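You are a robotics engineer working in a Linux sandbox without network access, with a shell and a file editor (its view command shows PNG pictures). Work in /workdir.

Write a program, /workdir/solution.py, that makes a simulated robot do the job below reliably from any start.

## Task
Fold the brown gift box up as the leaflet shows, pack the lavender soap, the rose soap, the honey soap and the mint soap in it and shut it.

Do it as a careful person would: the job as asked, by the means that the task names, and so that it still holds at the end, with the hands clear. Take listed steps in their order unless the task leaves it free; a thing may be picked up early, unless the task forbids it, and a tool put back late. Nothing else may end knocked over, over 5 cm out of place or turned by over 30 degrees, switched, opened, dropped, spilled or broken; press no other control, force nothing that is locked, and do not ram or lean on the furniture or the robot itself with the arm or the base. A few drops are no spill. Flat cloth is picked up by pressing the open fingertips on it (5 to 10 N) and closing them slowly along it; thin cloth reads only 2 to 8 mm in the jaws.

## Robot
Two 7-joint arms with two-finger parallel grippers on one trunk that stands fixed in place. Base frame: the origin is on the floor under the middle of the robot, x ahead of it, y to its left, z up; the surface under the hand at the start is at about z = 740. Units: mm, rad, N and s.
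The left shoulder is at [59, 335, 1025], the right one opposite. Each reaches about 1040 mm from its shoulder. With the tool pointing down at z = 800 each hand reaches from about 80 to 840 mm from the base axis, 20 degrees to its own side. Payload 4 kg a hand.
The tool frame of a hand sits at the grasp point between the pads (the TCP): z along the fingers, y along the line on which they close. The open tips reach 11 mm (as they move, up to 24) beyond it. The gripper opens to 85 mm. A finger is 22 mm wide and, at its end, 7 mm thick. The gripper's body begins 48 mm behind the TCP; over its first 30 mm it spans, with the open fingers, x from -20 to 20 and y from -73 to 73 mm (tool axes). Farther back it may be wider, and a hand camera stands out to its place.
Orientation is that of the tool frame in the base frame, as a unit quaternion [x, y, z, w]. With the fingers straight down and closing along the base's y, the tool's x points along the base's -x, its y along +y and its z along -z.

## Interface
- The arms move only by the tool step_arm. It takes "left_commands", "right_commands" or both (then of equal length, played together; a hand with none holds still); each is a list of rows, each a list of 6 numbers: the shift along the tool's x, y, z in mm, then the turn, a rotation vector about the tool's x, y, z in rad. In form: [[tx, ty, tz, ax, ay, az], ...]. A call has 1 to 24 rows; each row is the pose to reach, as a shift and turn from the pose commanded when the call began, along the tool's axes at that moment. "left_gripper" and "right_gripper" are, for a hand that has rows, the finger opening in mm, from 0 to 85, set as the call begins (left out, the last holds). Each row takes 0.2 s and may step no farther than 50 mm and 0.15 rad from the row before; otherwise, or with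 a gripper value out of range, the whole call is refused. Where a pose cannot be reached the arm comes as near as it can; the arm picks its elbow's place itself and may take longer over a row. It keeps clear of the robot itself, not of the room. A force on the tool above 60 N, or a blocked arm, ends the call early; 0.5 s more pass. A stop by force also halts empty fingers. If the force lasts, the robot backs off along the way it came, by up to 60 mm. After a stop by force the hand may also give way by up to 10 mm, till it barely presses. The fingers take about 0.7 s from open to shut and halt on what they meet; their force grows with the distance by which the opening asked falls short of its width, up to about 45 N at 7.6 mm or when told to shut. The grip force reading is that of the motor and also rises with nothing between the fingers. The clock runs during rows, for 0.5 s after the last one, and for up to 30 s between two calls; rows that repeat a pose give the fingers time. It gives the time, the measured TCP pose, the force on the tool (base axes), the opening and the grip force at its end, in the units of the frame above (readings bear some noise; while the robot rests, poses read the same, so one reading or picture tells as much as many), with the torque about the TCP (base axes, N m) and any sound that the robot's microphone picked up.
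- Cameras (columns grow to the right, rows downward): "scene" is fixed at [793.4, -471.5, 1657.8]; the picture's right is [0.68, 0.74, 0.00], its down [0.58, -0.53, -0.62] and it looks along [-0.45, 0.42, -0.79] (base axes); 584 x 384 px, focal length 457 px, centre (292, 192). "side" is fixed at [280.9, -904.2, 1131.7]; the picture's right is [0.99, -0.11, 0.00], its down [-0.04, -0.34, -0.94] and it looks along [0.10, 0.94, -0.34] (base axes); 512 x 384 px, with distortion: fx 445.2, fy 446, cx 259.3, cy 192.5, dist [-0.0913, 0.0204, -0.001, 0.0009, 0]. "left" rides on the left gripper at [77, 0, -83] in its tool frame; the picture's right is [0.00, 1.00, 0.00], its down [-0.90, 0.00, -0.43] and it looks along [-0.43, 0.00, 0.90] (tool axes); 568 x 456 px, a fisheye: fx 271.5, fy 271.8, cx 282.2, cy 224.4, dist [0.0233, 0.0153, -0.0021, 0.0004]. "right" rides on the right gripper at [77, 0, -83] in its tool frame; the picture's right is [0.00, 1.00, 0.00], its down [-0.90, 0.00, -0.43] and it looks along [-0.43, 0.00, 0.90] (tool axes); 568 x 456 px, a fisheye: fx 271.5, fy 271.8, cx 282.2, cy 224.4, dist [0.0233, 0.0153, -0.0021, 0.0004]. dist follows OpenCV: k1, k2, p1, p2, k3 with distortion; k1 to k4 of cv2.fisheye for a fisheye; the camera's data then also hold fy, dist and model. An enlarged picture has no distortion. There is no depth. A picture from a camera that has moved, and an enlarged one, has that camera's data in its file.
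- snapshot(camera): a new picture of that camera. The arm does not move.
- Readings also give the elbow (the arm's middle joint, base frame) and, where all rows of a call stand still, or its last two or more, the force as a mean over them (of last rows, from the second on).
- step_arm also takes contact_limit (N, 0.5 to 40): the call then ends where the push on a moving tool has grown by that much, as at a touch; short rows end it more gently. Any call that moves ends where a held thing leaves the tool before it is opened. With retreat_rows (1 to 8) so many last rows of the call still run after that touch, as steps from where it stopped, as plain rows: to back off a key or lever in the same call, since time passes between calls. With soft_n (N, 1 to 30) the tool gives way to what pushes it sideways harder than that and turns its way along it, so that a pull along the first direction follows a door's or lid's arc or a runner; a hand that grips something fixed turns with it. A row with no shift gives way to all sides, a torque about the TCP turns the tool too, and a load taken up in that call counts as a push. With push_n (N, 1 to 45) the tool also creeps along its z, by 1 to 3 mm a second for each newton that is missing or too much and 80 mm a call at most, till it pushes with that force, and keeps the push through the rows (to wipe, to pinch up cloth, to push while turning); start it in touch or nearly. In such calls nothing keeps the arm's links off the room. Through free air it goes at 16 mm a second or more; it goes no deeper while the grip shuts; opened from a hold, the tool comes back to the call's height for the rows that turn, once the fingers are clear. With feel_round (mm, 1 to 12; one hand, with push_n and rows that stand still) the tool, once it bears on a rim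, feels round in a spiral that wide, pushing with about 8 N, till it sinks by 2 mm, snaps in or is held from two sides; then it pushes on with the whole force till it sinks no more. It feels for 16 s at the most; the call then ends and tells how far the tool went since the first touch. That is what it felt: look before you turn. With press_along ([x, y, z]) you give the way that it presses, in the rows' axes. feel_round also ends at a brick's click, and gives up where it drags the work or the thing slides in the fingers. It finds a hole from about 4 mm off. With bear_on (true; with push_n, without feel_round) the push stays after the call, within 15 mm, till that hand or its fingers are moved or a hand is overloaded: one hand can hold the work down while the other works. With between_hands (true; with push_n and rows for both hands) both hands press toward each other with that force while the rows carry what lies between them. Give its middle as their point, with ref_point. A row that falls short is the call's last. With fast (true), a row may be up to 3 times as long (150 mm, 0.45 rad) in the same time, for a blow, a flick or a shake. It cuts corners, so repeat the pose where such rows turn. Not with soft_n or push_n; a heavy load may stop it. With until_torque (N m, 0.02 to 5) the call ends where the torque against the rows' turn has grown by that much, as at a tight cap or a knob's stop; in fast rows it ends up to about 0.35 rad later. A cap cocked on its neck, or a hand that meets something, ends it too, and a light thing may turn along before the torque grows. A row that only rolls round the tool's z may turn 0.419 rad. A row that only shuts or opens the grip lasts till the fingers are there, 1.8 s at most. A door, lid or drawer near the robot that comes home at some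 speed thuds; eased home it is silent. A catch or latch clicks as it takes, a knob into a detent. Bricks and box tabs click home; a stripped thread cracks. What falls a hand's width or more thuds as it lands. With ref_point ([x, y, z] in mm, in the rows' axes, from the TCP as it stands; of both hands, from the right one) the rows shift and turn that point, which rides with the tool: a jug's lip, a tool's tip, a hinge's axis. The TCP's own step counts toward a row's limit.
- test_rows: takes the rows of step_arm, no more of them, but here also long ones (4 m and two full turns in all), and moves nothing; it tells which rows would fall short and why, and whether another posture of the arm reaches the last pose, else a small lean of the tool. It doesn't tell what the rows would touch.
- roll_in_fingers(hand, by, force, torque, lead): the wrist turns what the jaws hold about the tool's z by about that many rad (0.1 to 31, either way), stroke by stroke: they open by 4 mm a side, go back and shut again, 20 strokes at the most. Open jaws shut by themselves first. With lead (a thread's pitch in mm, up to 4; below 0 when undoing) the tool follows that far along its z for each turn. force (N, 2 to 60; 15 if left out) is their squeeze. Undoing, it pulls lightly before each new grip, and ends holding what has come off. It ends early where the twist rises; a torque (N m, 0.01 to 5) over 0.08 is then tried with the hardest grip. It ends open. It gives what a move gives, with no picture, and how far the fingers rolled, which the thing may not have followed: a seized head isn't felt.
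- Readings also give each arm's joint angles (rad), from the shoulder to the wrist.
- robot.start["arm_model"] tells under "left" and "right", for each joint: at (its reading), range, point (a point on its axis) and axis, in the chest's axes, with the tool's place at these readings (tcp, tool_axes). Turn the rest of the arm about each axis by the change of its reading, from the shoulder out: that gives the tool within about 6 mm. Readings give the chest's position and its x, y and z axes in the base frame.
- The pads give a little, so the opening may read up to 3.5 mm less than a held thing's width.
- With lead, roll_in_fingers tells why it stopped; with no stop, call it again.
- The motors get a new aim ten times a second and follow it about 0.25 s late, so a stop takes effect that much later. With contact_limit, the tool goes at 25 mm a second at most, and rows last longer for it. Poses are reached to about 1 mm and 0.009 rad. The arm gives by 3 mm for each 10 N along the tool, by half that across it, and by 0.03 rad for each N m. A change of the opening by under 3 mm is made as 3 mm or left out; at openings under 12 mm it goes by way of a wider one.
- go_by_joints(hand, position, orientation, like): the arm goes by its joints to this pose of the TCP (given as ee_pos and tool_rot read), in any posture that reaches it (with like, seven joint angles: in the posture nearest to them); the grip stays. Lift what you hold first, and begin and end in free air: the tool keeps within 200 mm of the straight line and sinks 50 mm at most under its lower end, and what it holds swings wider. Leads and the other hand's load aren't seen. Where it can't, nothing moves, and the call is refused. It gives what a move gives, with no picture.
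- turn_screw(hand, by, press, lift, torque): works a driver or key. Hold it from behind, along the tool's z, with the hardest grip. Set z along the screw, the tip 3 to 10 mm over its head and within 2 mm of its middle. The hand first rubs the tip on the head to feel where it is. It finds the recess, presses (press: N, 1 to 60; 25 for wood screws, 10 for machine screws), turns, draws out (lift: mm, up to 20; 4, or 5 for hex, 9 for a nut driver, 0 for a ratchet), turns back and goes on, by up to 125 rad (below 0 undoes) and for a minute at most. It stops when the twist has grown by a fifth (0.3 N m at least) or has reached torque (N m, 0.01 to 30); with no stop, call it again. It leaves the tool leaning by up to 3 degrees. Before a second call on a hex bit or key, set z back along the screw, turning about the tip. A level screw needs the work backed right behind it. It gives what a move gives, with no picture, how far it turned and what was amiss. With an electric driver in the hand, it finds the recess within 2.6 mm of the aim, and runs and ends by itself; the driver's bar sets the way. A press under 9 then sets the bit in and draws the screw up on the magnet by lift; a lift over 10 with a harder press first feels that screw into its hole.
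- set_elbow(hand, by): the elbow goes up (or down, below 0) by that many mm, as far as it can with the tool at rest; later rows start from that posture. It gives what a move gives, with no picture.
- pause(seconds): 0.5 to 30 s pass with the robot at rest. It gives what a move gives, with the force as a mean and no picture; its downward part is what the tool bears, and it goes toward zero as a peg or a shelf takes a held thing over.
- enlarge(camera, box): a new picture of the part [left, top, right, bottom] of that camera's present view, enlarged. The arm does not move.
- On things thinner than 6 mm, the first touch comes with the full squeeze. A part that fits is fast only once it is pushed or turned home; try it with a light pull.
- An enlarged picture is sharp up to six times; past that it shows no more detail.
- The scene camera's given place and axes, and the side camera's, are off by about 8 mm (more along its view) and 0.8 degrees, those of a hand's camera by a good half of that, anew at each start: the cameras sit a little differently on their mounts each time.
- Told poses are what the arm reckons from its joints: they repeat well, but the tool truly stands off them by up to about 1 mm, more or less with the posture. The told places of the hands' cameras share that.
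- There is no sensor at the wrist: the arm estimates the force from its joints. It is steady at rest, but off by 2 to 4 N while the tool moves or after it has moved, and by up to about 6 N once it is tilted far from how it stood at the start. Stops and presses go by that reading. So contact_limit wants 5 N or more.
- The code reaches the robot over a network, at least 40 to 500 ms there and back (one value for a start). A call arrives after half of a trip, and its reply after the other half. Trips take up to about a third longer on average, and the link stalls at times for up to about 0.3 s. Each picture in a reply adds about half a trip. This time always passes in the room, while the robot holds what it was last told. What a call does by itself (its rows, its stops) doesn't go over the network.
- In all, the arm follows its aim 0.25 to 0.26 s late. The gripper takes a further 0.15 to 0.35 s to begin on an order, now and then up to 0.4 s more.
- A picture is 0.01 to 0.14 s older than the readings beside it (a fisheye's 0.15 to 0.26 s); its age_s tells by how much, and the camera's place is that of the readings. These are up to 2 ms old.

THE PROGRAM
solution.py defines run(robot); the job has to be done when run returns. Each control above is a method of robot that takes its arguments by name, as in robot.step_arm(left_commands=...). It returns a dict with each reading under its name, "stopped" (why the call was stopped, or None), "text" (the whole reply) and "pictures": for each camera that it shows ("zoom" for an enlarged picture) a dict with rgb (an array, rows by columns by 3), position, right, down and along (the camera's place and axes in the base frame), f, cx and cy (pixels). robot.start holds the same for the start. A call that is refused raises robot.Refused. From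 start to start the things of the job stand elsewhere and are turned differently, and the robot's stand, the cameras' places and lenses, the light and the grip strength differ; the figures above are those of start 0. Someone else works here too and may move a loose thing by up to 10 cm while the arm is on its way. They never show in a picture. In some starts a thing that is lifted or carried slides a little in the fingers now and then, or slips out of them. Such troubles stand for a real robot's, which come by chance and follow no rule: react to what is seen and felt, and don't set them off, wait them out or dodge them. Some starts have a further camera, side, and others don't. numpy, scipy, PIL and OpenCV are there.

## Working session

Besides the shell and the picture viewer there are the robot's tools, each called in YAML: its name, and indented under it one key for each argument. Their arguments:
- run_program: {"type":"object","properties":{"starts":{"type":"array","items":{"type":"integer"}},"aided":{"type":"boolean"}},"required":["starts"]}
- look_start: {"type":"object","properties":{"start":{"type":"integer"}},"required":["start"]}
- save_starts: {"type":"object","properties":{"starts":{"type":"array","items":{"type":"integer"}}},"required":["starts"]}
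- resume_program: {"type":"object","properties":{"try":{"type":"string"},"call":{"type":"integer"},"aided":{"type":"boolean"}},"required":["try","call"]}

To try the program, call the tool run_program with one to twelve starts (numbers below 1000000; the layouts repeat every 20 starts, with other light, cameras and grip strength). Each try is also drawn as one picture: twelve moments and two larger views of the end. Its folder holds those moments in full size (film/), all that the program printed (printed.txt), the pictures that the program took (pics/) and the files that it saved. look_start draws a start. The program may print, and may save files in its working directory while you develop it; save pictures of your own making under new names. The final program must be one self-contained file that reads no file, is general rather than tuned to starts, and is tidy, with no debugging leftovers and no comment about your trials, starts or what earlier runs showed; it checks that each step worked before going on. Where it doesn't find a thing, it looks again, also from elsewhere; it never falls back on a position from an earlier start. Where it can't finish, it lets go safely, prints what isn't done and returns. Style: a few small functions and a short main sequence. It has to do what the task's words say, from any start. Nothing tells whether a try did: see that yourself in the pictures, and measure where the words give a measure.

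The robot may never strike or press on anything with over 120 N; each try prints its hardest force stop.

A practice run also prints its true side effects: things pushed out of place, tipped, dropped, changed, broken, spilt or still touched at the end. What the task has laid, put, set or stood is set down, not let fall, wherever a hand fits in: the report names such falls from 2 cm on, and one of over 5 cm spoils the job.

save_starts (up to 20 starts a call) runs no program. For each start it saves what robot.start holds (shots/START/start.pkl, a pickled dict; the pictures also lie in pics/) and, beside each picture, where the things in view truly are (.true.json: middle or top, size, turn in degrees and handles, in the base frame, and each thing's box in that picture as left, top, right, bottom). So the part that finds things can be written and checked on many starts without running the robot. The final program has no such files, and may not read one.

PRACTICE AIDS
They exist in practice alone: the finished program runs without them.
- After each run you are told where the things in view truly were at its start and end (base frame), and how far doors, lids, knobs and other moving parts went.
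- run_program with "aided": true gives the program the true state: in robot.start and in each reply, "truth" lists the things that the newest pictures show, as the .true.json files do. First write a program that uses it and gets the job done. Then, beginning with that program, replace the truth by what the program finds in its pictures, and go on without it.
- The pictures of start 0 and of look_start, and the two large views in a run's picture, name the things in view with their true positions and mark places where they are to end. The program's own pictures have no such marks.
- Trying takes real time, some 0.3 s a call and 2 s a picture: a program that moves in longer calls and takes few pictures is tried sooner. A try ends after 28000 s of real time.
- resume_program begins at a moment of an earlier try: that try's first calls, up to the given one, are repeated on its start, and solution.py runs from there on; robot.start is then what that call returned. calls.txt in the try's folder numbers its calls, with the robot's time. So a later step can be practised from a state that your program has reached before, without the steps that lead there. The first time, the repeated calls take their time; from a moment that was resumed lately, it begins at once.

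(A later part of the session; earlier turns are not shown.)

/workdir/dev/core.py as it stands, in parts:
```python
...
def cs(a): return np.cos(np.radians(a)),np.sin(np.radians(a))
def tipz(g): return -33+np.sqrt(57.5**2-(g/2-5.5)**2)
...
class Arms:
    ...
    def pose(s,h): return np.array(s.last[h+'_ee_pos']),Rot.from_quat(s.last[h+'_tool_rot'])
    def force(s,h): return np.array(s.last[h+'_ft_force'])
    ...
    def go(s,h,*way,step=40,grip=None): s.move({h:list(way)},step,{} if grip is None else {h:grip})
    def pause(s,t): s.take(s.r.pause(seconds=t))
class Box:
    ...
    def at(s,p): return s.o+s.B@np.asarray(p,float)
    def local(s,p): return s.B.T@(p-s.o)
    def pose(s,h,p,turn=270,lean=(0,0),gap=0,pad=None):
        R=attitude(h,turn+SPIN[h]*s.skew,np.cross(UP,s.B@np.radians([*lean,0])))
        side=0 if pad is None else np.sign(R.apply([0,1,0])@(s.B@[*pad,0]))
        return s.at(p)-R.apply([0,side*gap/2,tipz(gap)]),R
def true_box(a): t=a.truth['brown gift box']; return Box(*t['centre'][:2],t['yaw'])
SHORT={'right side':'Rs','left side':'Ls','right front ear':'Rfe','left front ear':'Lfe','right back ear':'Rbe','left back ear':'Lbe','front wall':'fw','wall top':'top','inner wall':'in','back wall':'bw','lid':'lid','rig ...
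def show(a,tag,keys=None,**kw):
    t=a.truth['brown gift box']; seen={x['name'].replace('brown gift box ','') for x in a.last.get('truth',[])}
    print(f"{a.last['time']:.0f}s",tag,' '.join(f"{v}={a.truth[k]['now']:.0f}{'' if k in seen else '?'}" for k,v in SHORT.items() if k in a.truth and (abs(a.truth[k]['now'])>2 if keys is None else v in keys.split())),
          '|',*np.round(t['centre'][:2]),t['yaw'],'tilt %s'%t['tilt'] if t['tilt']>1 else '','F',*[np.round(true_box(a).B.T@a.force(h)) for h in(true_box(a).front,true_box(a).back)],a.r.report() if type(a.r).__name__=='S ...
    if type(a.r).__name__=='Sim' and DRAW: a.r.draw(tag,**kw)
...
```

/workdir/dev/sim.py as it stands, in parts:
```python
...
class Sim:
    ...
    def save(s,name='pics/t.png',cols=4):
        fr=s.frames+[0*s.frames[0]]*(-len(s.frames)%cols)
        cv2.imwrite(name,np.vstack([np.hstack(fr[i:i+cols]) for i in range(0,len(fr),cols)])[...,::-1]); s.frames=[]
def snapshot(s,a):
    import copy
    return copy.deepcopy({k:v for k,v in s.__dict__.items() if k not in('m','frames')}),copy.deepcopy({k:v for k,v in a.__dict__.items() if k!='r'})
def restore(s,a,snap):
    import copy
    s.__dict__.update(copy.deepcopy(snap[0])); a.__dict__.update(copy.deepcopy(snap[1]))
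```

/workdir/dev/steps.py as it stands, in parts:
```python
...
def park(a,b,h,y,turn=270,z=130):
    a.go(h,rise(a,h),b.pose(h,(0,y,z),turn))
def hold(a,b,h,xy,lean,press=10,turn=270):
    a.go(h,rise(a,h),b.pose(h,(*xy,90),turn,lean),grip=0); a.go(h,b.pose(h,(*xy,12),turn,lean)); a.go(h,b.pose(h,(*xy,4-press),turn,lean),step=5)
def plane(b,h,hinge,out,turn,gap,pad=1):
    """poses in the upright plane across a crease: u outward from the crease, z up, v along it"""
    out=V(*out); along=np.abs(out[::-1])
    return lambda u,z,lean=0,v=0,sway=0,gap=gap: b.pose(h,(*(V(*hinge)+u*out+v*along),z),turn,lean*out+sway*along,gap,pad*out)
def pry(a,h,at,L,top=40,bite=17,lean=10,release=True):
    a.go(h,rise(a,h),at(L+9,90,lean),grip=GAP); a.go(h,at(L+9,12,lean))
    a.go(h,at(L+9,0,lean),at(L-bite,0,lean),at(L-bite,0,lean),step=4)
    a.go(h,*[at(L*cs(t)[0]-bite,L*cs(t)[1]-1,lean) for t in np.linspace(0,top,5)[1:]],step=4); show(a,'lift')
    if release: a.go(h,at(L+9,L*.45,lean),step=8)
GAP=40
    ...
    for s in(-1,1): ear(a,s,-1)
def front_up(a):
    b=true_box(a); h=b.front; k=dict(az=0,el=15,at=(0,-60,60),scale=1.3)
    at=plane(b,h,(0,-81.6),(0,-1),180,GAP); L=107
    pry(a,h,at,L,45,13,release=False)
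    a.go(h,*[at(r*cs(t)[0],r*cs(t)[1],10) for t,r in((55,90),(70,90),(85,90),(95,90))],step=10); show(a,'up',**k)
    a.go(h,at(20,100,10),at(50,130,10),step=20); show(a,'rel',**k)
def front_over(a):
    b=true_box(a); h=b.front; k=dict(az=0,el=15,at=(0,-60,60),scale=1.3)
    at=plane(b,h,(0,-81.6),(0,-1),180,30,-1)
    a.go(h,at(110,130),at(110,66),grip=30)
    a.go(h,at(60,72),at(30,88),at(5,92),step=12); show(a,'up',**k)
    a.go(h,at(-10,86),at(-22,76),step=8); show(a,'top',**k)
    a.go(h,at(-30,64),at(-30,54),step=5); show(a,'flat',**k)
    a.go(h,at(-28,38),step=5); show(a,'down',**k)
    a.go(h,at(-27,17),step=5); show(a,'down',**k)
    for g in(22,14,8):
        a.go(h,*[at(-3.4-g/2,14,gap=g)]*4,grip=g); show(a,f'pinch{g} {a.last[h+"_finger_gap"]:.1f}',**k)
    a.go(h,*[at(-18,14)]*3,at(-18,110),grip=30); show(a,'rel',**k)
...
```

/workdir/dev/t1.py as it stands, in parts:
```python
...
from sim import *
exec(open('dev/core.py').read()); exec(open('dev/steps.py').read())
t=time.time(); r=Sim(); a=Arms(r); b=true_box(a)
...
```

resume_program:
  try: "015_start0"
  call: 64
  aided: true

```text
start 0: the program ran to its end; ended at 180 s after 29 calls; force stops 0; side effects: gift box is still touched; picture: runs/017_start0/film.png
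truly, at the start (base frame, mm): brown gift box middle [520.0, 71.0, 741.0], turned 173.0 degrees; lavender soap middle [348.0, 447.0, 749.0], turned -146.0 degrees; brown gift box inside top [520.0, 69.0, 743.0], turned 173.0 degrees; rose soap middle [494.0, 432.0, 749.0], turned -138.0 degrees; honey soap middle [382.0, -273.0, 749.0], turned -62.0 degrees; mint soap middle [422.0, -401.0, 749.0], turned 173.0 degrees; brown gift box lid middle [496.0, -137.0, 741.0], turned to 0.0 degrees (shut 90.0, open 0.0); brown gift box left lid wing middle [586.0, -151.0, 741.0], turned to 0.0 degrees (shut 90.0, open 0.0); brown gift box back wall middle [507.0, -35.0, 741.0], turned to -0.0 degrees (shut 90.0, open 0.0); brown gift box left back ear middle [609.0, -47.0, 741.0], turned to 0.0 degrees (shut 90.0, open 0.0); brown gift box lid flap middle [484.0, -233.0, 741.0], turned to 0.0 degrees (shut 90.0, open 0.0); brown gift box right lid wing middle [404.0, -129.0, 741.0], turned to 0.0 degrees (shut 90.0, open 0.0); brown gift box inner wall middle [539.0, 235.0, 741.0], turned to 0.0 degrees (shut 90.0, open 0.0); brown gift box wall top middle [535.0, 206.0, 741.0], turned to -0.0 degrees (shut 90.0, open 0.0); brown gift box right back ear middle [406.0, -23.0, 741.0], turned to 0.0 degrees (shut 90.0, open 0.0); brown gift box front wall middle [532.0, 178.0, 741.0], turned to -0.0 degrees (shut 90.0, open 0.0)
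truly, at the end (base frame, mm): brown gift box middle [460.0, 104.0, 741.0], turned 177.0 degrees; lavender soap middle [348.0, 447.0, 749.0], turned -146.0 degrees; brown gift box inside top [460.0, 102.0, 743.0], turned 177.0 degrees; rose soap middle [494.0, 432.0, 749.0], turned -138.0 degrees; honey soap middle [382.0, -273.0, 749.0], turned -62.0 degrees; mint soap middle [422.0, -401.0, 749.0], turned 173.0 degrees; brown gift box back wall middle [454.0, -3.0, 741.0], turned to 0.0 degrees (shut 90.0, open 0.0); brown gift box inner wall middle [469.0, 268.0, 745.0], turned to 7.5 degrees (shut 90.0, open 0.0); brown gift box right back ear middle [399.0, 30.0, 774.0], turned to 90.9 degrees (shut 90.0, open 0.0); brown gift box left back ear middle [513.0, 23.0, 774.0], turned to 89.7 degrees (shut 90.0, open 0.0); brown gift box wall top middle [468.0, 240.0, 742.0], turned to 1.1 degrees (shut 90.0, open 0.0); brown gift box front wall middle [466.0, 211.0, 741.0], turned to -0.0 degrees (shut 90.0, open 0.0); brown gift box right side middle [376.0, 109.0, 766.0], turned to 73.0 degrees (shut 90.0, open 0.0); brown gift box left side middle [544.0, 100.0, 766.0], turned to 72.5 degrees (shut 90.0, open 0.0); brown gift box right front ear middle [409.0, 185.0, 774.0], turned to 89.8 degrees (shut 90.0, open 0.0); brown gift box left front ear middle [521.0, 179.0, 775.0], turned to 89.5 degrees (shut 90.0, open 0.0)
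truly, parts that move: brown gift box lid turns from 90 (shut) to 0 (open) degrees: 0 at the start, 0 to 0 on the way, -0 at the end; brown gift box left lid wing turns from 90 (shut) to 0 (open) degrees: 0 at the start, 0 to 0 on the way, 0 at the end; brown gift box back wall turns from 90 (shut) to 0 (open) degrees: -0 at the start, -0 to -0 on the way, 0 at the end; brown gift box left back ear turns from 90 (shut) to 0 (open) degrees: 0 at the start, 0 to 89.7 on the way, 89.7 at the end; brown gift box lid flap turns from 90 (shut) to 0 (open) degrees: 0 at the start, 0 to 0 on the way, 0 at the end; brown gift box right lid wing turns from 90 (shut) to 0 (open) degrees: 0 at the start, 0 to 0 on the way, 0 at the end; brown gift box inner wall turns from 90 (shut) to 0 (open) degrees: 0 at the start, 0 to 30.8 on the way, 7.5 at the end; brown gift box wall top turns from 90 (shut) to 0 (open) degrees: -0 at the start, -1.8 to 16.7 on the way, 1.1 at the end
down 0.0 -0.0 -0.0 tip [-196.1    3.8] F [-0.  2.]
in -0.0 0.1 0.3 tip [-186.8    3.7] F [-21.   1.]
3 -0.0 2.0 2.4 tip [-187.1    7.2] F [-20.   2.]
7 -0.0 4.3 4.9 tip [-186.5   11.4] F [-18.   3.]
12 -0.0 7.1 7.8 tip [-185.4   16.5] F [-18.   5.]
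18 -0.0 11.0 11.7 tip [-183.4   23.5] F [-15.   6.]
25 -0.0 15.1 16.0 tip [-179.9   30.1] F [-12.   5.]
32 -0.0 15.9 24.7 tip [-175.5   37.3] F [-8.  4.]
40 1.9 16.7 30.8 tip [-170.6   44.8] F [-6.  4.]
out 0.1 1.7 9.7 tip [-196.8   43.9] F [1. 2.]
down 0.2 -1.8 1.6 tip [-196.4    2.4] F [-1.  8.]
in 0.1 -1.6 3.1 tip [-187.9    1. ] F [-28.   8.]
3 0.2 -1.8 2.8 tip [-170.     3.7] F [-1.  3.]
7 -0.0 0.6 6.9 tip [-168.7    7.6] F [-1.  2.]
12 -0.0 1.1 7.5 tip [-168.    12.6] F [-1.  2.]
18 -0.0 1.1 7.5 tip [-167.    18.6] F [-1.  2.]
25 -0.0 1.1 7.5 tip [-166.    25.5] F [-1.  2.]
32 -0.0 1.1 7.5 tip [-164.4   32.8] F [-1.  2.]
40 -0.0 1.1 7.5 tip [-161.    40.8] F [0. 2.]
out -0.0 1.1 7.5 tip [-196.3   40.6] F [0. 2.]
```

```bash
cd /workdir; python3 - <<'E'
s=open('dev/steps.py').read()
i=s.index('def front_up(a)'); j=s.index('def front_over')
s=s[:i]+'''def front_up(a):
    b=true_box(a); h=b.front; k=dict(az=0,el=15,at=(0,-60,60),scale=1.3)
    pry(a,h,plane(b,h,(0,-136),(0,-1),180,GAP),52.5,50,14)
    b=true_box(a); at=plane(b,h,(0,-81.6),(0,-1),180,GAP)
    a.go(h,at(116,5,25),step=10); a.go(h,at(97,5,25),step=6); show(a,'under',**k)
    for t,r,l in((15,97,25),(30,95,25),(50,92,20),(70,90,10),(85,90,10),(93,90,10)):
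        a.go(h,at(r*cs(t)[0],r*cs(t)[1],l),step=10); show(a,f'up{t}',**k)
    a.go(h,at(30,95,10),at(80,110,10),step=20); show(a,'rel',**k)
'''+s[j:]
open('dev/steps.py','w').write(s)
E
cat > dev/r1.py <<'E'
def run(robot):
    global KEYS
    a=Arms(robot); a.pause(.5); b=true_box(a)
    park(a,b,b.front,-170,180); hold(a,b,b.back,(0,38),(0,35),9,180)
    KEYS='Rs Ls Rfe Lfe fw top in'
    front_up(a); front_over(a)
E
sed -i "s/^def show(a,tag,keys=None,\*\*kw):/KEYS=None\ndef show(a,tag,keys=None,**kw):\n    keys=keys or KEYS/" dev/core.py
cat > dev/t2.py <<'E'
import time,pickle
from sim import *
exec(open('dev/core.py').read()); exec(open('dev/steps.py').read())
r=Sim(); a=Arms(r); restore(r,a,pickle.load(open('dev/s2.pkl','rb'))); b=true_box(a)
park(a,b,b.front,-170,180); hold(a,b,b.back,(0,38),(0,35),9,180); KEYS='Rs Ls Rfe Lfe fw top in'
front_up(a); front_over(a); pickle.dump(snapshot(r,a),open('dev/s3.pkl','wb')); r.frames=r.frames[1::2]+r.frames[-1:]; r.save()
E
python3 dev/t2.py | sed 's/|.*F /F /; s/.right:pad>base.: [0-9]*,\?//' | cut -c1-260; cat dev/core.py dev/steps.py dev/r1.py > solution.py
```

```text
139s lift Rs=78 Ls=78 Rfe=93 Lfe=93 fw=-0 top=21 in=31 F [  0. -12.   9.] [ 0.  5. 31.] touch { 'left:pad>table': 4, 'left:pad>inner wall': 9} clear 54 
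143s under Rs=78 Ls=78 Rfe=93 Lfe=93 fw=0 top=8 in=12 F [ 0. -1. -0.] [ 0.  4. 31.] touch { 'left:pad>inner wall': 8} clear 99 
144s up15 Rs=78 Ls=78 Rfe=93 Lfe=93 fw=4 top=13 in=17 F [-0. -2. -0.] [ 0.  4. 31.] touch { 'left:pad>inner wall': 1} clear 99 
145s up30 Rs=78 Ls=78 Rfe=93 Lfe=93 fw=10 top=19 in=24 F [-0. -3. -1.] [ 0.  4. 31.] touch { 'left:pad>inner wall': 2} clear 99 
147s up50 Rs=78 Ls=78 Rfe=93 Lfe=93 fw=29 top=20 in=25 F [ 0. -4.  0.] [ 0.  4. 31.] touch { 'left:pad>inner wall': 2} clear 99 
148s up70 Rs=78 Ls=78 Rfe=93 Lfe=93 fw=51 top=19 in=24 F [ 0. -3.  2.] [ 0.  4. 31.] touch { 'left:pad>inner wall': 2} clear 94 
149s up85 Rs=78 Ls=78 Rfe=93 Lfe=93 fw=67 top=19 in=24 F [-0. -3.  2.] [ 0.  4. 31.] touch { 'left:pad>inner wall': 2} clear 74 
150s up93 Rs=78 Ls=78 Rfe=93 Lfe=93 fw=75 top=19 in=24 F [-0. -2.  2.] [ 0.  4. 31.] touch { 'left:pad>inner wall': 4} clear 63 
152s rel Rs=78 Ls=78 Rfe=93 Lfe=93 fw=37 top=9 in=13 F [-0.  0. -0.] [ 0.  3. 31.] touch { 'left:pad>inner wall': 2} clear 63 
156s up Rs=78 Ls=78 Rfe=93 Lfe=93 fw=74 top=18 in=23 F [-0. -2.  1.] [ 0.  3. 31.] touch { 'left:back>inner wall': 2} clear 93 
158s top Rs=78 Ls=78 Rfe=101 Lfe=101 fw=92 top=23 in=27 F [-0. -2.  5.] [ 0.  3. 31.] touch { 'left:back>inner wall': 2, 'left:pad>inner wall': 4} clear 62 
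159s flat Rs=83 Ls=83 Rfe=105 Lfe=105 fw=92 top=52 in=39 F [-0. -1.  9.] [ 0.  3. 31.] touch { 'left:pad>inner wall': 6} clear 47 
161s down Rs=88 Ls=88 Rfe=93 Lfe=93 fw=90 top=83 in=41 F [-0.  0.  6.] [ 0.  2. 31.] touch { 'left:pad>inner wall': 6, 'left:pad>front wall': 3} clear 45 
162s down Rs=89 Ls=89 Rfe=90 Lfe=90 fw=88 top=94 in=56 F [0. 0. 3.] [ 0.  2. 31.] touch { 'left:pad>front wall': 1, 'left:pad>inner wall': 4} clear 42 
164s pinch22 22.3 Rs=90 Ls=90 Rfe=90 Lfe=90 fw=89 top=95 in=70 F [0. 4. 2.] [ 0.  2. 31.] touch { 'left:pad>front wall': 2, 'left:pad>inner wall': 3} clear 42 
165s pinch14 14.6 Rs=90 Ls=90 Rfe=90 Lfe=90 fw=89 top=95 in=78 F [0. 2. 0.] [ 0.  2. 31.] touch { 'left:pad>inner wall': 2, 'left:pad>front wall': 2} clear 48 
   NOTE ['sound: click']
167s pinch8 9.8 Rs=89 Ls=89 Rfe=90 Lfe=90 fw=90 top=90 in=90 F [ 0. -1.  0.] [ 0.  2. 31.] touch { 'left:pad>front wall': 5, 'left:pad>inner wall': 5} clear 50 
168s rel Rs=89 Ls=89 Rfe=90 Lfe=90 fw=90 top=90 in=90 F [ 0.  0. -0.] [ 0.  2. 31.] touch { 'left:pad>front wall': 3, 'left:pad>inner wall': 4} clear 51 
```

resume_program:
  try: "015_start0"
  call: 64
  aided: true

```text
start 0: the program ran to its end; ended at 195 s after 29 calls; force stops 0; side effects: gift box is still touched; picture: runs/018_start0/film.png
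truly, at the start (base frame, mm): brown gift box middle [520.0, 71.0, 741.0], turned 173.0 degrees; lavender soap middle [348.0, 447.0, 749.0], turned -146.0 degrees; brown gift box inside top [520.0, 69.0, 743.0], turned 173.0 degrees; rose soap middle [494.0, 432.0, 749.0], turned -138.0 degrees; honey soap middle [382.0, -273.0, 749.0], turned -62.0 degrees; mint soap middle [422.0, -401.0, 749.0], turned 173.0 degrees; brown gift box lid middle [496.0, -137.0, 741.0], turned to 0.0 degrees (shut 90.0, open 0.0); brown gift box left lid wing middle [586.0, -151.0, 741.0], turned to 0.0 degrees (shut 90.0, open 0.0); brown gift box back wall middle [507.0, -35.0, 741.0], turned to -0.0 degrees (shut 90.0, open 0.0); brown gift box left back ear middle [609.0, -47.0, 741.0], turned to 0.0 degrees (shut 90.0, open 0.0); brown gift box lid flap middle [484.0, -233.0, 741.0], turned to 0.0 degrees (shut 90.0, open 0.0); brown gift box right lid wing middle [404.0, -129.0, 741.0], turned to 0.0 degrees (shut 90.0, open 0.0); brown gift box inner wall middle [539.0, 235.0, 741.0], turned to 0.0 degrees (shut 90.0, open 0.0); brown gift box wall top middle [535.0, 206.0, 741.0], turned to -0.0 degrees (shut 90.0, open 0.0); brown gift box right back ear middle [406.0, -23.0, 741.0], turned to 0.0 degrees (shut 90.0, open 0.0); brown gift box front wall middle [532.0, 178.0, 741.0], turned to -0.0 degrees (shut 90.0, open 0.0)
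truly, at the end (base frame, mm): brown gift box middle [461.0, 106.0, 741.0], turned 177.0 degrees; lavender soap middle [348.0, 447.0, 749.0], turned -146.0 degrees; brown gift box inside top [460.0, 104.0, 743.0], turned 177.0 degrees; rose soap middle [494.0, 432.0, 749.0], turned -138.0 degrees; honey soap middle [382.0, -273.0, 749.0], turned -62.0 degrees; mint soap middle [422.0, -401.0, 749.0], turned 173.0 degrees; brown gift box back wall middle [455.0, -1.0, 741.0], turned to 0.0 degrees (shut 90.0, open 0.0); brown gift box right back ear middle [400.0, 31.0, 774.0], turned to 90.9 degrees (shut 90.0, open 0.0); brown gift box left back ear middle [513.0, 25.0, 774.0], turned to 89.7 degrees (shut 90.0, open 0.0); brown gift box right side middle [377.0, 110.0, 766.0], turned to 73.0 degrees (shut 90.0, open 0.0); brown gift box left side middle [545.0, 102.0, 766.0], turned to 72.5 degrees (shut 90.0, open 0.0); brown gift box right front ear middle [409.0, 187.0, 774.0], turned to 89.8 degrees (shut 90.0, open 0.0); brown gift box left front ear middle [521.0, 181.0, 775.0], turned to 89.5 degrees (shut 90.0, open 0.0); brown gift box front wall middle [466.0, 213.0, 742.0], turned to -0.0 degrees (shut 90.0, open 0.0); brown gift box wall top middle [467.0, 242.0, 742.0], turned to -0.0 degrees (shut 90.0, open 0.0); brown gift box lid middle [450.0, -103.0, 742.0], turned to -0.0 degrees (shut 90.0, open 0.0)
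truly, parts that move: brown gift box lid turns from 90 (shut) to 0 (open) degrees: 0 at the start, 0 to 0 on the way, -0 at the end; brown gift box left lid wing turns from 90 (shut) to 0 (open) degrees: 0 at the start, 0 to 0 on the way, 0 at the end; brown gift box back wall turns from 90 (shut) to 0 (open) degrees: -0 at the start, -0 to -0 on the way, 0 at the end; brown gift box left back ear turns from 90 (shut) to 0 (open) degrees: 0 at the start, 0 to 89.7 on the way, 89.7 at the end; brown gift box lid flap turns from 90 (shut) to 0 (open) degrees: 0 at the start, 0 to 0 on the way, 0 at the end; brown gift box right lid wing turns from 90 (shut) to 0 (open) degrees: 0 at the start, 0 to 0 on the way, 0 at the end; brown gift box inner wall turns from 90 (shut) to 0 (open) degrees: 0 at the start, 0 to 0 on the way, 0 at the end; brown gift box wall top turns from 90 (shut) to 0 (open) degrees: -0 at the start, -0 to -0 on the way, -0 at the end
160s lift Rs=73 Ls=72 Rfe=90 Lfe=90 fw=-0 top=-0 in=0 | 459.0 104.0 177.0  F [ 1. -1.  2.] [ 6.  5. 42.] 
165s under Rs=73 Ls=72 Rfe=90 Lfe=90 fw=-0 top=-0 in=0 | 459.0 104.0 177.0  F [ 2. -0.  2.] [ 6.  5. 42.] 
167s up15 Rs=73 Ls=72 Rfe=90 Lfe=90 fw=-0 top=-0 in=0 | 459.0 105.0 177.0  F [ 1. -1.  4.] [ 5.  4. 41.] 
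168s up30 Rs=73 Ls=72 Rfe=90 Lfe=90 fw=-0 top=-0 in=0 | 459.0 105.0 177.0  F [2. 0. 2.] [ 5.  4. 41.] 
170s up50 Rs=73 Ls=72 Rfe=90 Lfe=90 fw=-0 top=-0 in=0 | 460.0 105.0 177.0  F [ 0. -1.  2.] [ 5.  4. 41.] 
171s up70 Rs=73 Ls=72 Rfe=90 Lfe=90 fw=-0 top=-0 in=0 | 460.0 105.0 177.0  F [-2. -0.  1.] [ 5.  3. 41.] 
173s up85 Rs=73 Ls=72 Rfe=90 Lfe=90 fw=-0 top=-0 in=0 | 460.0 105.0 177.0  F [-1. -1.  2.] [ 5.  3. 41.] 
174s up93 Rs=73 Ls=72 Rfe=90 Lfe=90 fw=-0 top=-0 in=0 | 460.0 105.0 177.0  F [-0.  0.  2.] [ 5.  3. 41.] 
176s rel Rs=73 Ls=72 Rfe=90 Lfe=90 fw=-0 top=-0 in=0 | 460.0 105.0 177.0  F [-0. -1.  2.] [ 5.  3. 41.] 
180s up Rs=73 Ls=72 Rfe=90 Lfe=90 fw=-0 top=-0 in=0 | 460.0 105.0 177.0  F [-1. -1.  1.] [ 4.  3. 40.] 
182s top Rs=73 Ls=72 Rfe=90 Lfe=90 fw=-0 top=-0 in=0 | 460.0 105.0 177.0  F [-0. -1.  2.] [ 4.  2. 40.] 
184s flat Rs=73 Ls=72 Rfe=90 Lfe=90 fw=-0 top=-0 in=0 | 460.0 105.0 177.0  F [-2.  0.  3.] [ 4.  2. 41.] 
186s down Rs=73 Ls=72 Rfe=90 Lfe=90 fw=-0 top=-0 in=0 | 460.0 105.0 177.0  F [ 0. -1.  2.] [ 4.  2. 40.] 
187s down Rs=73 Ls=72 Rfe=90 Lfe=90 fw=-0 top=-0 in=0 | 460.0 106.0 177.0  F [-0. -2.  2.] [ 4.  2. 40.] 
188s pinch22 22.0 Rs=73 Ls=72 Rfe=90 Lfe=90 fw=-0 top=-0 in=0 | 460.0 106.0 177.0  F [-0. -2.  2.] [ 4.  2. 40.] 
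190s pinch14 14.0 Rs=73 Ls=72 Rfe=90 Lfe=90 fw=-0 top=-0 in=0 | 460.0 106.0 177.0  F [-0. -1.  2.] [ 4.  2. 40.] 
192s pinch8 8.1 Rs=73 Ls=72 Rfe=90 Lfe=90 fw=-0 top=-0 in=0 | 460.0 106.0 177.0  F [-0. -1.  2.] [ 4.  2. 40.] 
195s rel Rs=73 Ls=72 Rfe=90 Lfe=90 fw=-0 top=-0 in=0? | 461.0 106.0 177.0  F [ 1. -1.  2.] [ 4.  2. 40.]
```

```bash
cd /workdir; cat > dev/r1.py <<'E'
def run(robot):
    a=Arms(robot); a.pause(.5); b=true_box(a)
    park(a,b,b.front,-170,180); hold(a,b,b.back,(0,38),(0,35),9,180)
    h=b.front; G=70; L=107
    def tip():
        p,R=a.pose(h); s=np.sign(R.apply([0,1,0])@(b.B@[0,-1,0])); return np.round(true_box(a).local(p+R.apply([0,s*G/2,tipz(G)]))[1:],1),np.round((b.B.T@a.force(h))[1:])
    at=plane(b,h,(0,-81.6),(0,-1),180,G); a.go(h,at(L+9,60,5),grip=G)
    for z0,lean,bite in((-2.5,4,13),(-1,4,13),(0,4,13),(1,4,13),(-2.5,10,13),(-1,10,13),(0,10,13),(-2.5,20,13),(-2.5,4,8),(-2.5,4,5),(-2.5,10,8)):
        b=true_box(a); at=plane(b,h,(0,-81.6),(0,-1),180,G)
        a.go(h,at(L+9,15,lean)); a.go(h,at(L+9,z0,lean),step=5); t0=tip()
        a.go(h,at(L-bite,z0,lean),step=5); t1=tip()
        a.go(h,at(L-bite-.7,12,lean),step=4); t2=tip()
        print(z0,lean,bite,*t0,*t1,*t2,*[a.truth[k]['now'] for k in('front wall','wall top','inner wall')],flush=True)
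E
cat dev/core.py dev/steps.py dev/r1.py > solution.py
```

```text
(no output)
```

resume_program:
  try: "015_start0"
  call: 64
  aided: true

```text
start 0: the program ran to its end; ended at 215 s after 50 calls; force stops 0; side effects: gift box is still touched; gift box inner is still touched; picture: runs/019_start0/film.png
truly, at the start (base frame, mm): brown gift box middle [520.0, 71.0, 741.0], turned 173.0 degrees; lavender soap middle [348.0, 447.0, 749.0], turned -146.0 degrees; brown gift box inside top [520.0, 69.0, 743.0], turned 173.0 degrees; rose soap middle [494.0, 432.0, 749.0], turned -138.0 degrees; honey soap middle [382.0, -273.0, 749.0], turned -62.0 degrees; mint soap middle [422.0, -401.0, 749.0], turned 173.0 degrees; brown gift box lid middle [496.0, -137.0, 741.0], turned to 0.0 degrees (shut 90.0, open 0.0); brown gift box left lid wing middle [586.0, -151.0, 741.0], turned to 0.0 degrees (shut 90.0, open 0.0); brown gift box back wall middle [507.0, -35.0, 741.0], turned to -0.0 degrees (shut 90.0, open 0.0); brown gift box left back ear middle [609.0, -47.0, 741.0], turned to 0.0 degrees (shut 90.0, open 0.0); brown gift box lid flap middle [484.0, -233.0, 741.0], turned to 0.0 degrees (shut 90.0, open 0.0); brown gift box right lid wing middle [404.0, -129.0, 741.0], turned to 0.0 degrees (shut 90.0, open 0.0); brown gift box inner wall middle [539.0, 235.0, 741.0], turned to 0.0 degrees (shut 90.0, open 0.0); brown gift box wall top middle [535.0, 206.0, 741.0], turned to -0.0 degrees (shut 90.0, open 0.0); brown gift box right back ear middle [406.0, -23.0, 741.0], turned to 0.0 degrees (shut 90.0, open 0.0); brown gift box front wall middle [532.0, 178.0, 741.0], turned to -0.0 degrees (shut 90.0, open 0.0)
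truly, at the end (base frame, mm): brown gift box middle [462.0, 104.0, 741.0], turned 177.0 degrees; lavender soap middle [348.0, 447.0, 749.0], turned -146.0 degrees; brown gift box inside top [461.0, 102.0, 743.0], turned 177.0 degrees; rose soap middle [494.0, 432.0, 749.0], turned -138.0 degrees; honey soap middle [382.0, -273.0, 749.0], turned -62.0 degrees; mint soap middle [422.0, -401.0, 749.0], turned 173.0 degrees; brown gift box inner wall middle [470.0, 268.0, 751.0], turned to 5.2 degrees (shut 90.0, open 0.0); brown gift box wall top middle [469.0, 240.0, 744.0], turned to 5.6 degrees (shut 90.0, open 0.0); brown gift box front wall middle [467.0, 211.0, 743.0], turned to 2.6 degrees (shut 90.0, open 0.0); brown gift box back wall middle [456.0, -3.0, 741.0], turned to 0.0 degrees (shut 90.0, open 0.0); brown gift box right back ear middle [401.0, 29.0, 774.0], turned to 90.9 degrees (shut 90.0, open 0.0); brown gift box left back ear middle [514.0, 23.0, 774.0], turned to 89.7 degrees (shut 90.0, open 0.0); brown gift box left front ear middle [522.0, 179.0, 775.0], turned to 89.5 degrees (shut 90.0, open 0.0); brown gift box right front ear middle [410.0, 185.0, 774.0], turned to 89.8 degrees (shut 90.0, open 0.0); brown gift box right side middle [378.0, 108.0, 766.0], turned to 73.0 degrees (shut 90.0, open 0.0); brown gift box left side middle [546.0, 100.0, 766.0], turned to 72.5 degrees (shut 90.0, open 0.0)
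truly, parts that move: brown gift box lid turns from 90 (shut) to 0 (open) degrees: 0 at the start, 0 to 0 on the way, -0 at the end; brown gift box left lid wing turns from 90 (shut) to 0 (open) degrees: 0 at the start, 0 to 0 on the way, 0 at the end; brown gift box back wall turns from 90 (shut) to 0 (open) degrees: -0 at the start, -0 to -0 on the way, 0 at the end; brown gift box left back ear turns from 90 (shut) to 0 (open) degrees: 0 at the start, 0 to 89.7 on the way, 89.7 at the end; brown gift box lid flap turns from 90 (shut) to 0 (open) degrees: 0 at the start, 0 to 0 on the way, 0 at the end; brown gift box right lid wing turns from 90 (shut) to 0 (open) degrees: 0 at the start, 0 to 0 on the way, 0 at the end; brown gift box inner wall turns from 90 (shut) to 0 (open) degrees: 0 at the start, 0 to 8.9 on the way, 5.2 at the end; brown gift box wall top turns from 90 (shut) to 0 (open) degrees: -0 at the start, -0 to 8.6 on the way, 5.6 at the end
-2.5 4 13 [-197.6   -0.2] [-0.  5.] [-187.    -0.5] [-20.   6.] [-184.8   13.6] [-18.   4.] -0.0 7.5 8.3
-1 4 13 [-197.8    0.5] [0. 4.] [-187.2   -0.3] [-19.   2.] [-185.2   12.8] [-16.   4.] -0.0 8.4 8.5
0 4 13 [-197.6    0.5] [-2.  2.] [-187.1    0.7] [-20.   2.] [-185.    13.8] [-18.   4.] -0.0 8.6 8.9
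1 4 13 [-198.1    0.9] [-1.  1.] [-187.1    1.8] [-19.   2.] [-185.    13.8] [-17.   4.] -0.0 8.2 8.5
-2.5 10 13 [-197.3    0.1] [-2.  7.] [-186.9    0. ] [-19.   7.] [-185.1   12.6] [-17.   3.] -0.0 7.9 8.1
-1 10 13 [-197.8    0.6] [-0.  6.] [-186.9    0.1] [-17.   2.] [-185.6   13.9] [-17.   4.] -0.0 8.6 8.8
0 10 13 [-196.3    0.8] [-1.  2.] [-186.6    0.8] [-18.   2.] [-185.5   14. ] [-17.   3.] -0.0 8.3 8.7
-2.5 20 13 [-198.1   -0.1] [-2.  8.] [-186.2    0.8] [-17.   9.] [-185.3   13.6] [-16.   4.] -0.0 7.9 8.2
-2.5 4 8 [-196.7    0.1] [-2. 10.] [-187.5   -0.3] [-14.   8.] [-186.2   12.1] [-13.   4.] 3.2 5.0 4.6
-2.5 4 5 [-197.8    0. ] [-1. 10.] [-187.9   -0.4] [-7.  8.] [-187.2   11.3] [-8.  2.] 3.9 3.4 3.0
-2.5 10 8 [-197.8    0. ] [-2.  9.] [-187.5    0.1] [-12.   9.] [-186.5   12.9] [-11.   5.] 2.6 5.6 5.2
```

```bash
cd /workdir; python3 - <<'E'
s=open('dev/steps.py').read()
s=s.replace("""    a.go(h,at(L+9,0,lean),at(L-bite,0,lean),at(L-bite,0,lean),step=4)
""","""    a.go(h,at(L+9,-2,lean),step=5); a.go(h,at(L-bite,-2,lean),step=5); show(a,'bite')
""").replace("bite=17,lean=10","bite=17,lean=8").replace("52.5,50,14)","52.5,45,12)")
open('dev/steps.py','w').write(s)
E
cat > dev/r1.py <<'E'
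def run(robot):
    global KEYS
    a=Arms(robot); a.pause(.5); b=true_box(a)
    park(a,b,b.front,-170,180); hold(a,b,b.back,(0,38),(0,35),9,180)
    KEYS='Rs Ls Rfe Lfe fw top in'
    front_up(a)
    if a.truth['front wall']['now']>20: front_over(a)
E
cat dev/core.py dev/steps.py dev/r1.py > solution.py
```

```text
(no output)
```

resume_program:
  try: "015_start0"
  call: 64
  aided: true

```text
start 0: the program ran to its end; ended at 207 s after 30 calls; force stops 0; side effects: gift box is still touched; gift box inner is still touched; picture: runs/020_start0/film.png
truly, at the start (base frame, mm): brown gift box middle [520.0, 71.0, 741.0], turned 173.0 degrees; lavender soap middle [348.0, 447.0, 749.0], turned -146.0 degrees; brown gift box inside top [520.0, 69.0, 743.0], turned 173.0 degrees; rose soap middle [494.0, 432.0, 749.0], turned -138.0 degrees; honey soap middle [382.0, -273.0, 749.0], turned -62.0 degrees; mint soap middle [422.0, -401.0, 749.0], turned 173.0 degrees; brown gift box lid middle [496.0, -137.0, 741.0], turned to 0.0 degrees (shut 90.0, open 0.0); brown gift box left lid wing middle [586.0, -151.0, 741.0], turned to 0.0 degrees (shut 90.0, open 0.0); brown gift box back wall middle [507.0, -35.0, 741.0], turned to -0.0 degrees (shut 90.0, open 0.0); brown gift box left back ear middle [609.0, -47.0, 741.0], turned to 0.0 degrees (shut 90.0, open 0.0); brown gift box lid flap middle [484.0, -233.0, 741.0], turned to 0.0 degrees (shut 90.0, open 0.0); brown gift box right lid wing middle [404.0, -129.0, 741.0], turned to 0.0 degrees (shut 90.0, open 0.0); brown gift box inner wall middle [539.0, 235.0, 741.0], turned to 0.0 degrees (shut 90.0, open 0.0); brown gift box wall top middle [535.0, 206.0, 741.0], turned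 to -0.0 degrees (shut 90.0, open 0.0); brown gift box right back ear middle [406.0, -23.0, 741.0], turned to 0.0 degrees (shut 90.0, open 0.0); brown gift box front wall middle [532.0, 178.0, 741.0], turned to -0.0 degrees (shut 90.0, open 0.0)
truly, at the end (base frame, mm): brown gift box middle [461.0, 104.0, 741.0], turned 177.0 degrees; lavender soap middle [348.0, 447.0, 749.0], turned -146.0 degrees; brown gift box inside top [461.0, 102.0, 743.0], turned 177.0 degrees; rose soap middle [494.0, 432.0, 749.0], turned -138.0 degrees; honey soap middle [382.0, -273.0, 749.0], turned -62.0 degrees; mint soap middle [422.0, -401.0, 749.0], turned 173.0 degrees; brown gift box inner wall middle [465.0, 197.0, 815.0], turned to 44.4 degrees (shut 90.0, open 0.0); brown gift box right back ear middle [404.0, 29.0, 772.0], turned to 90.8 degrees (shut 90.0, open 0.0); brown gift box back wall middle [455.0, -3.0, 741.0], turned to -0.0 degrees (shut 90.0, open 0.0); brown gift box left back ear middle [510.0, 23.0, 772.0], turned to 89.6 degrees (shut 90.0, open 0.0); brown gift box wall top middle [466.0, 210.0, 790.0], turned to 14.9 degrees (shut 90.0, open 0.0); brown gift box front wall middle [465.0, 197.0, 764.0], turned to 62.4 degrees (shut 90.0, open 0.0); brown gift box right front ear middle [412.0, 185.0, 772.0], turned to 89.8 degrees (shut 90.0, open 0.0); brown gift box left front ear middle [517.0, 180.0, 772.0], turned to 89.5 degrees (shut 90.0, open 0.0); brown gift box right side middle [379.0, 108.0, 767.0], turned to 79.0 degrees (shut 90.0, open 0.0); brown gift box left side middle [542.0, 100.0, 767.0], turned to 79.0 degrees (shut 90.0, open 0.0)
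truly, parts that move: brown gift box lid turns from 90 (shut) to 0 (open) degrees: 0 at the start, 0 to 0 on the way, -0 at the end; brown gift box left lid wing turns from 90 (shut) to 0 (open) degrees: 0 at the start, 0 to 0 on the way, 0 at the end; brown gift box back wall turns from 90 (shut) to 0 (open) degrees: -0 at the start, -0 to -0 on the way, -0 at the end; brown gift box left back ear turns from 90 (shut) to 0 (open) degrees: 0 at the start, 0 to 89.7 on the way, 89.6 at the end; brown gift box lid flap turns from 90 (shut) to 0 (open) degrees: 0 at the start, 0 to 0 on the way, 0 at the end; brown gift box right lid wing turns from 90 (shut) to 0 (open) degrees: 0 at the start, 0 to 0 on the way, 0 at the end; brown gift box inner wall turns from 90 (shut) to 0 (open) degrees: 0 at the start, 0 to 65.5 on the way, 44.4 at the end; brown gift box wall top turns from 90 (shut) to 0 (open) degrees: -0 at the start, -0 to 28.8 on the way, 14.9 at the end
157s bite Rs=73 Ls=72 Rfe=90 Lfe=90 fw=-0 top=-0 in=-0 | 459.0 104.0 177.0  F [  1. -18.   3.] [ 7.  7. 43.] 
160s lift Rs=73 Ls=72 Rfe=90 Lfe=90 fw=-0 top=11 in=43 | 459.0 103.0 177.0  F [  2. -10.  11.] [ 6.  7. 42.] 
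165s under Rs=73 Ls=72 Rfe=90 Lfe=90 fw=1 top=2 in=21 | 459.0 104.0 177.0  F [ 2. -3.  3.] [ 6.  6. 42.] 
166s up15 Rs=73 Ls=72 Rfe=90 Lfe=90 fw=8 top=4 in=24 | 459.0 104.0 177.0  F [-1.  0.  2.] [ 6.  6. 42.] 
167s up30 Rs=73 Ls=72 Rfe=90 Lfe=90 fw=17 top=8 in=30 | 459.0 104.0 177.0  F [ 0. -1.  1.] [ 6.  5. 42.] 
169s up50 Rs=73 Ls=72 Rfe=90 Lfe=90 fw=34 top=10 in=34 | 460.0 104.0 177.0  F [ 2. -2.  3.] [ 5.  5. 42.] 
170s up70 Rs=73 Ls=72 Rfe=90 Lfe=90 fw=53 top=10 in=36 | 460.0 104.0 177.0  F [-0. -3.  3.] [ 5.  4. 41.] 
171s up85 Rs=73 Ls=72 Rfe=90 Lfe=90 fw=70 top=9 in=33 | 460.0 104.0 177.0  F [-1. -2.  3.] [ 5.  4. 41.] 
172s up93 Rs=73 Ls=72 Rfe=90 Lfe=90 fw=79 top=9 in=32 | 460.0 104.0 177.0  F [-0. -2.  2.] [ 5.  4. 41.] 
174s rel Rs=73 Ls=72 Rfe=90 Lfe=90 fw=36 top=1 in=18 | 460.0 104.0 177.0  F [ 1. -1.  2.] [ 5.  4. 42.] 
178s up Rs=73 Ls=72 Rfe=90 Lfe=90 fw=69 top=10 in=36 | 460.0 105.0 177.0  F [ 0. -2.  3.] [ 5.  4. 41.] 
180s top Rs=73 Ls=73 Rfe=98 Lfe=98 fw=92 top=12 in=42 | 460.0 105.0 177.0  F [-1. -1.  5.] [ 5.  4. 41.] 
182s flat Rs=75 Ls=75 Rfe=103 Lfe=103 fw=93 top=10 in=63 | 460.0 105.0 177.0  F [ 1.  5. 17.] [ 4.  3. 40.] 
184s down Rs=77 Ls=77 Rfe=110 Lfe=110 fw=95 top=29 in=46 | 460.0 105.0 177.0  F [ 6. -6. 33.] [ 4.  3. 41.] 
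185s down Rs=77 Ls=77 Rfe=116 Lfe=111 fw=95 top=26 in=53 | 460.0 105.0 177.0  F [ 1. -6. 18.] [ 4.  3. 40.] 
187s pinch22 69.9 Rs=77 Ls=77 Rfe=110 Lfe=107 fw=92 top=22 in=62 | 460.0 105.0 177.0  F [ 0.  4. 16.] [ 4.  3. 40.] 
193s pinch14 71.2 Rs=78 Ls=78 Rfe=108 Lfe=105 fw=90 top=24 in=65 | 460.0 105.0 177.0  F [-1.  1. 13.] [ 4.  3. 40.] 
199s pinch8 71.6 Rs=78 Ls=78 Rfe=107 Lfe=105 fw=90 top=24 in=66 | 461.0 105.0 177.0  F [-1.  0. 12.] [ 3.  3. 40.] 
   NOTE ['stopped in row 6 (left hand): the held thing left the tool; the commanded pose is now the measured one']
207s rel Rs=79 Ls=79 Rfe=90 Lfe=90 fw=63 top=15 in=45 | 461.0 104.0 177.0  F [-1. -0.  3.] [ 2. -0.  2.]
```

```bash
cd /workdir; ls runs/020_start0/film; python3 -c "
from PIL import Image; print(Image.open('runs/020_start0/film.png').size, Image.open('runs/020_start0/film/'+sorted(__import__('os').listdir('runs/020_start0/film'))[0]).size)"
```

```text
00_139s.png
01_149s.png
02_149s.png
03_160s.png
04_169s.png
05_169s.png
06_179s.png
07_179s.png
08_193s.png
09_207s.png
10_207s.png
11_207s.png
(1280, 1000) (640, 400)
```

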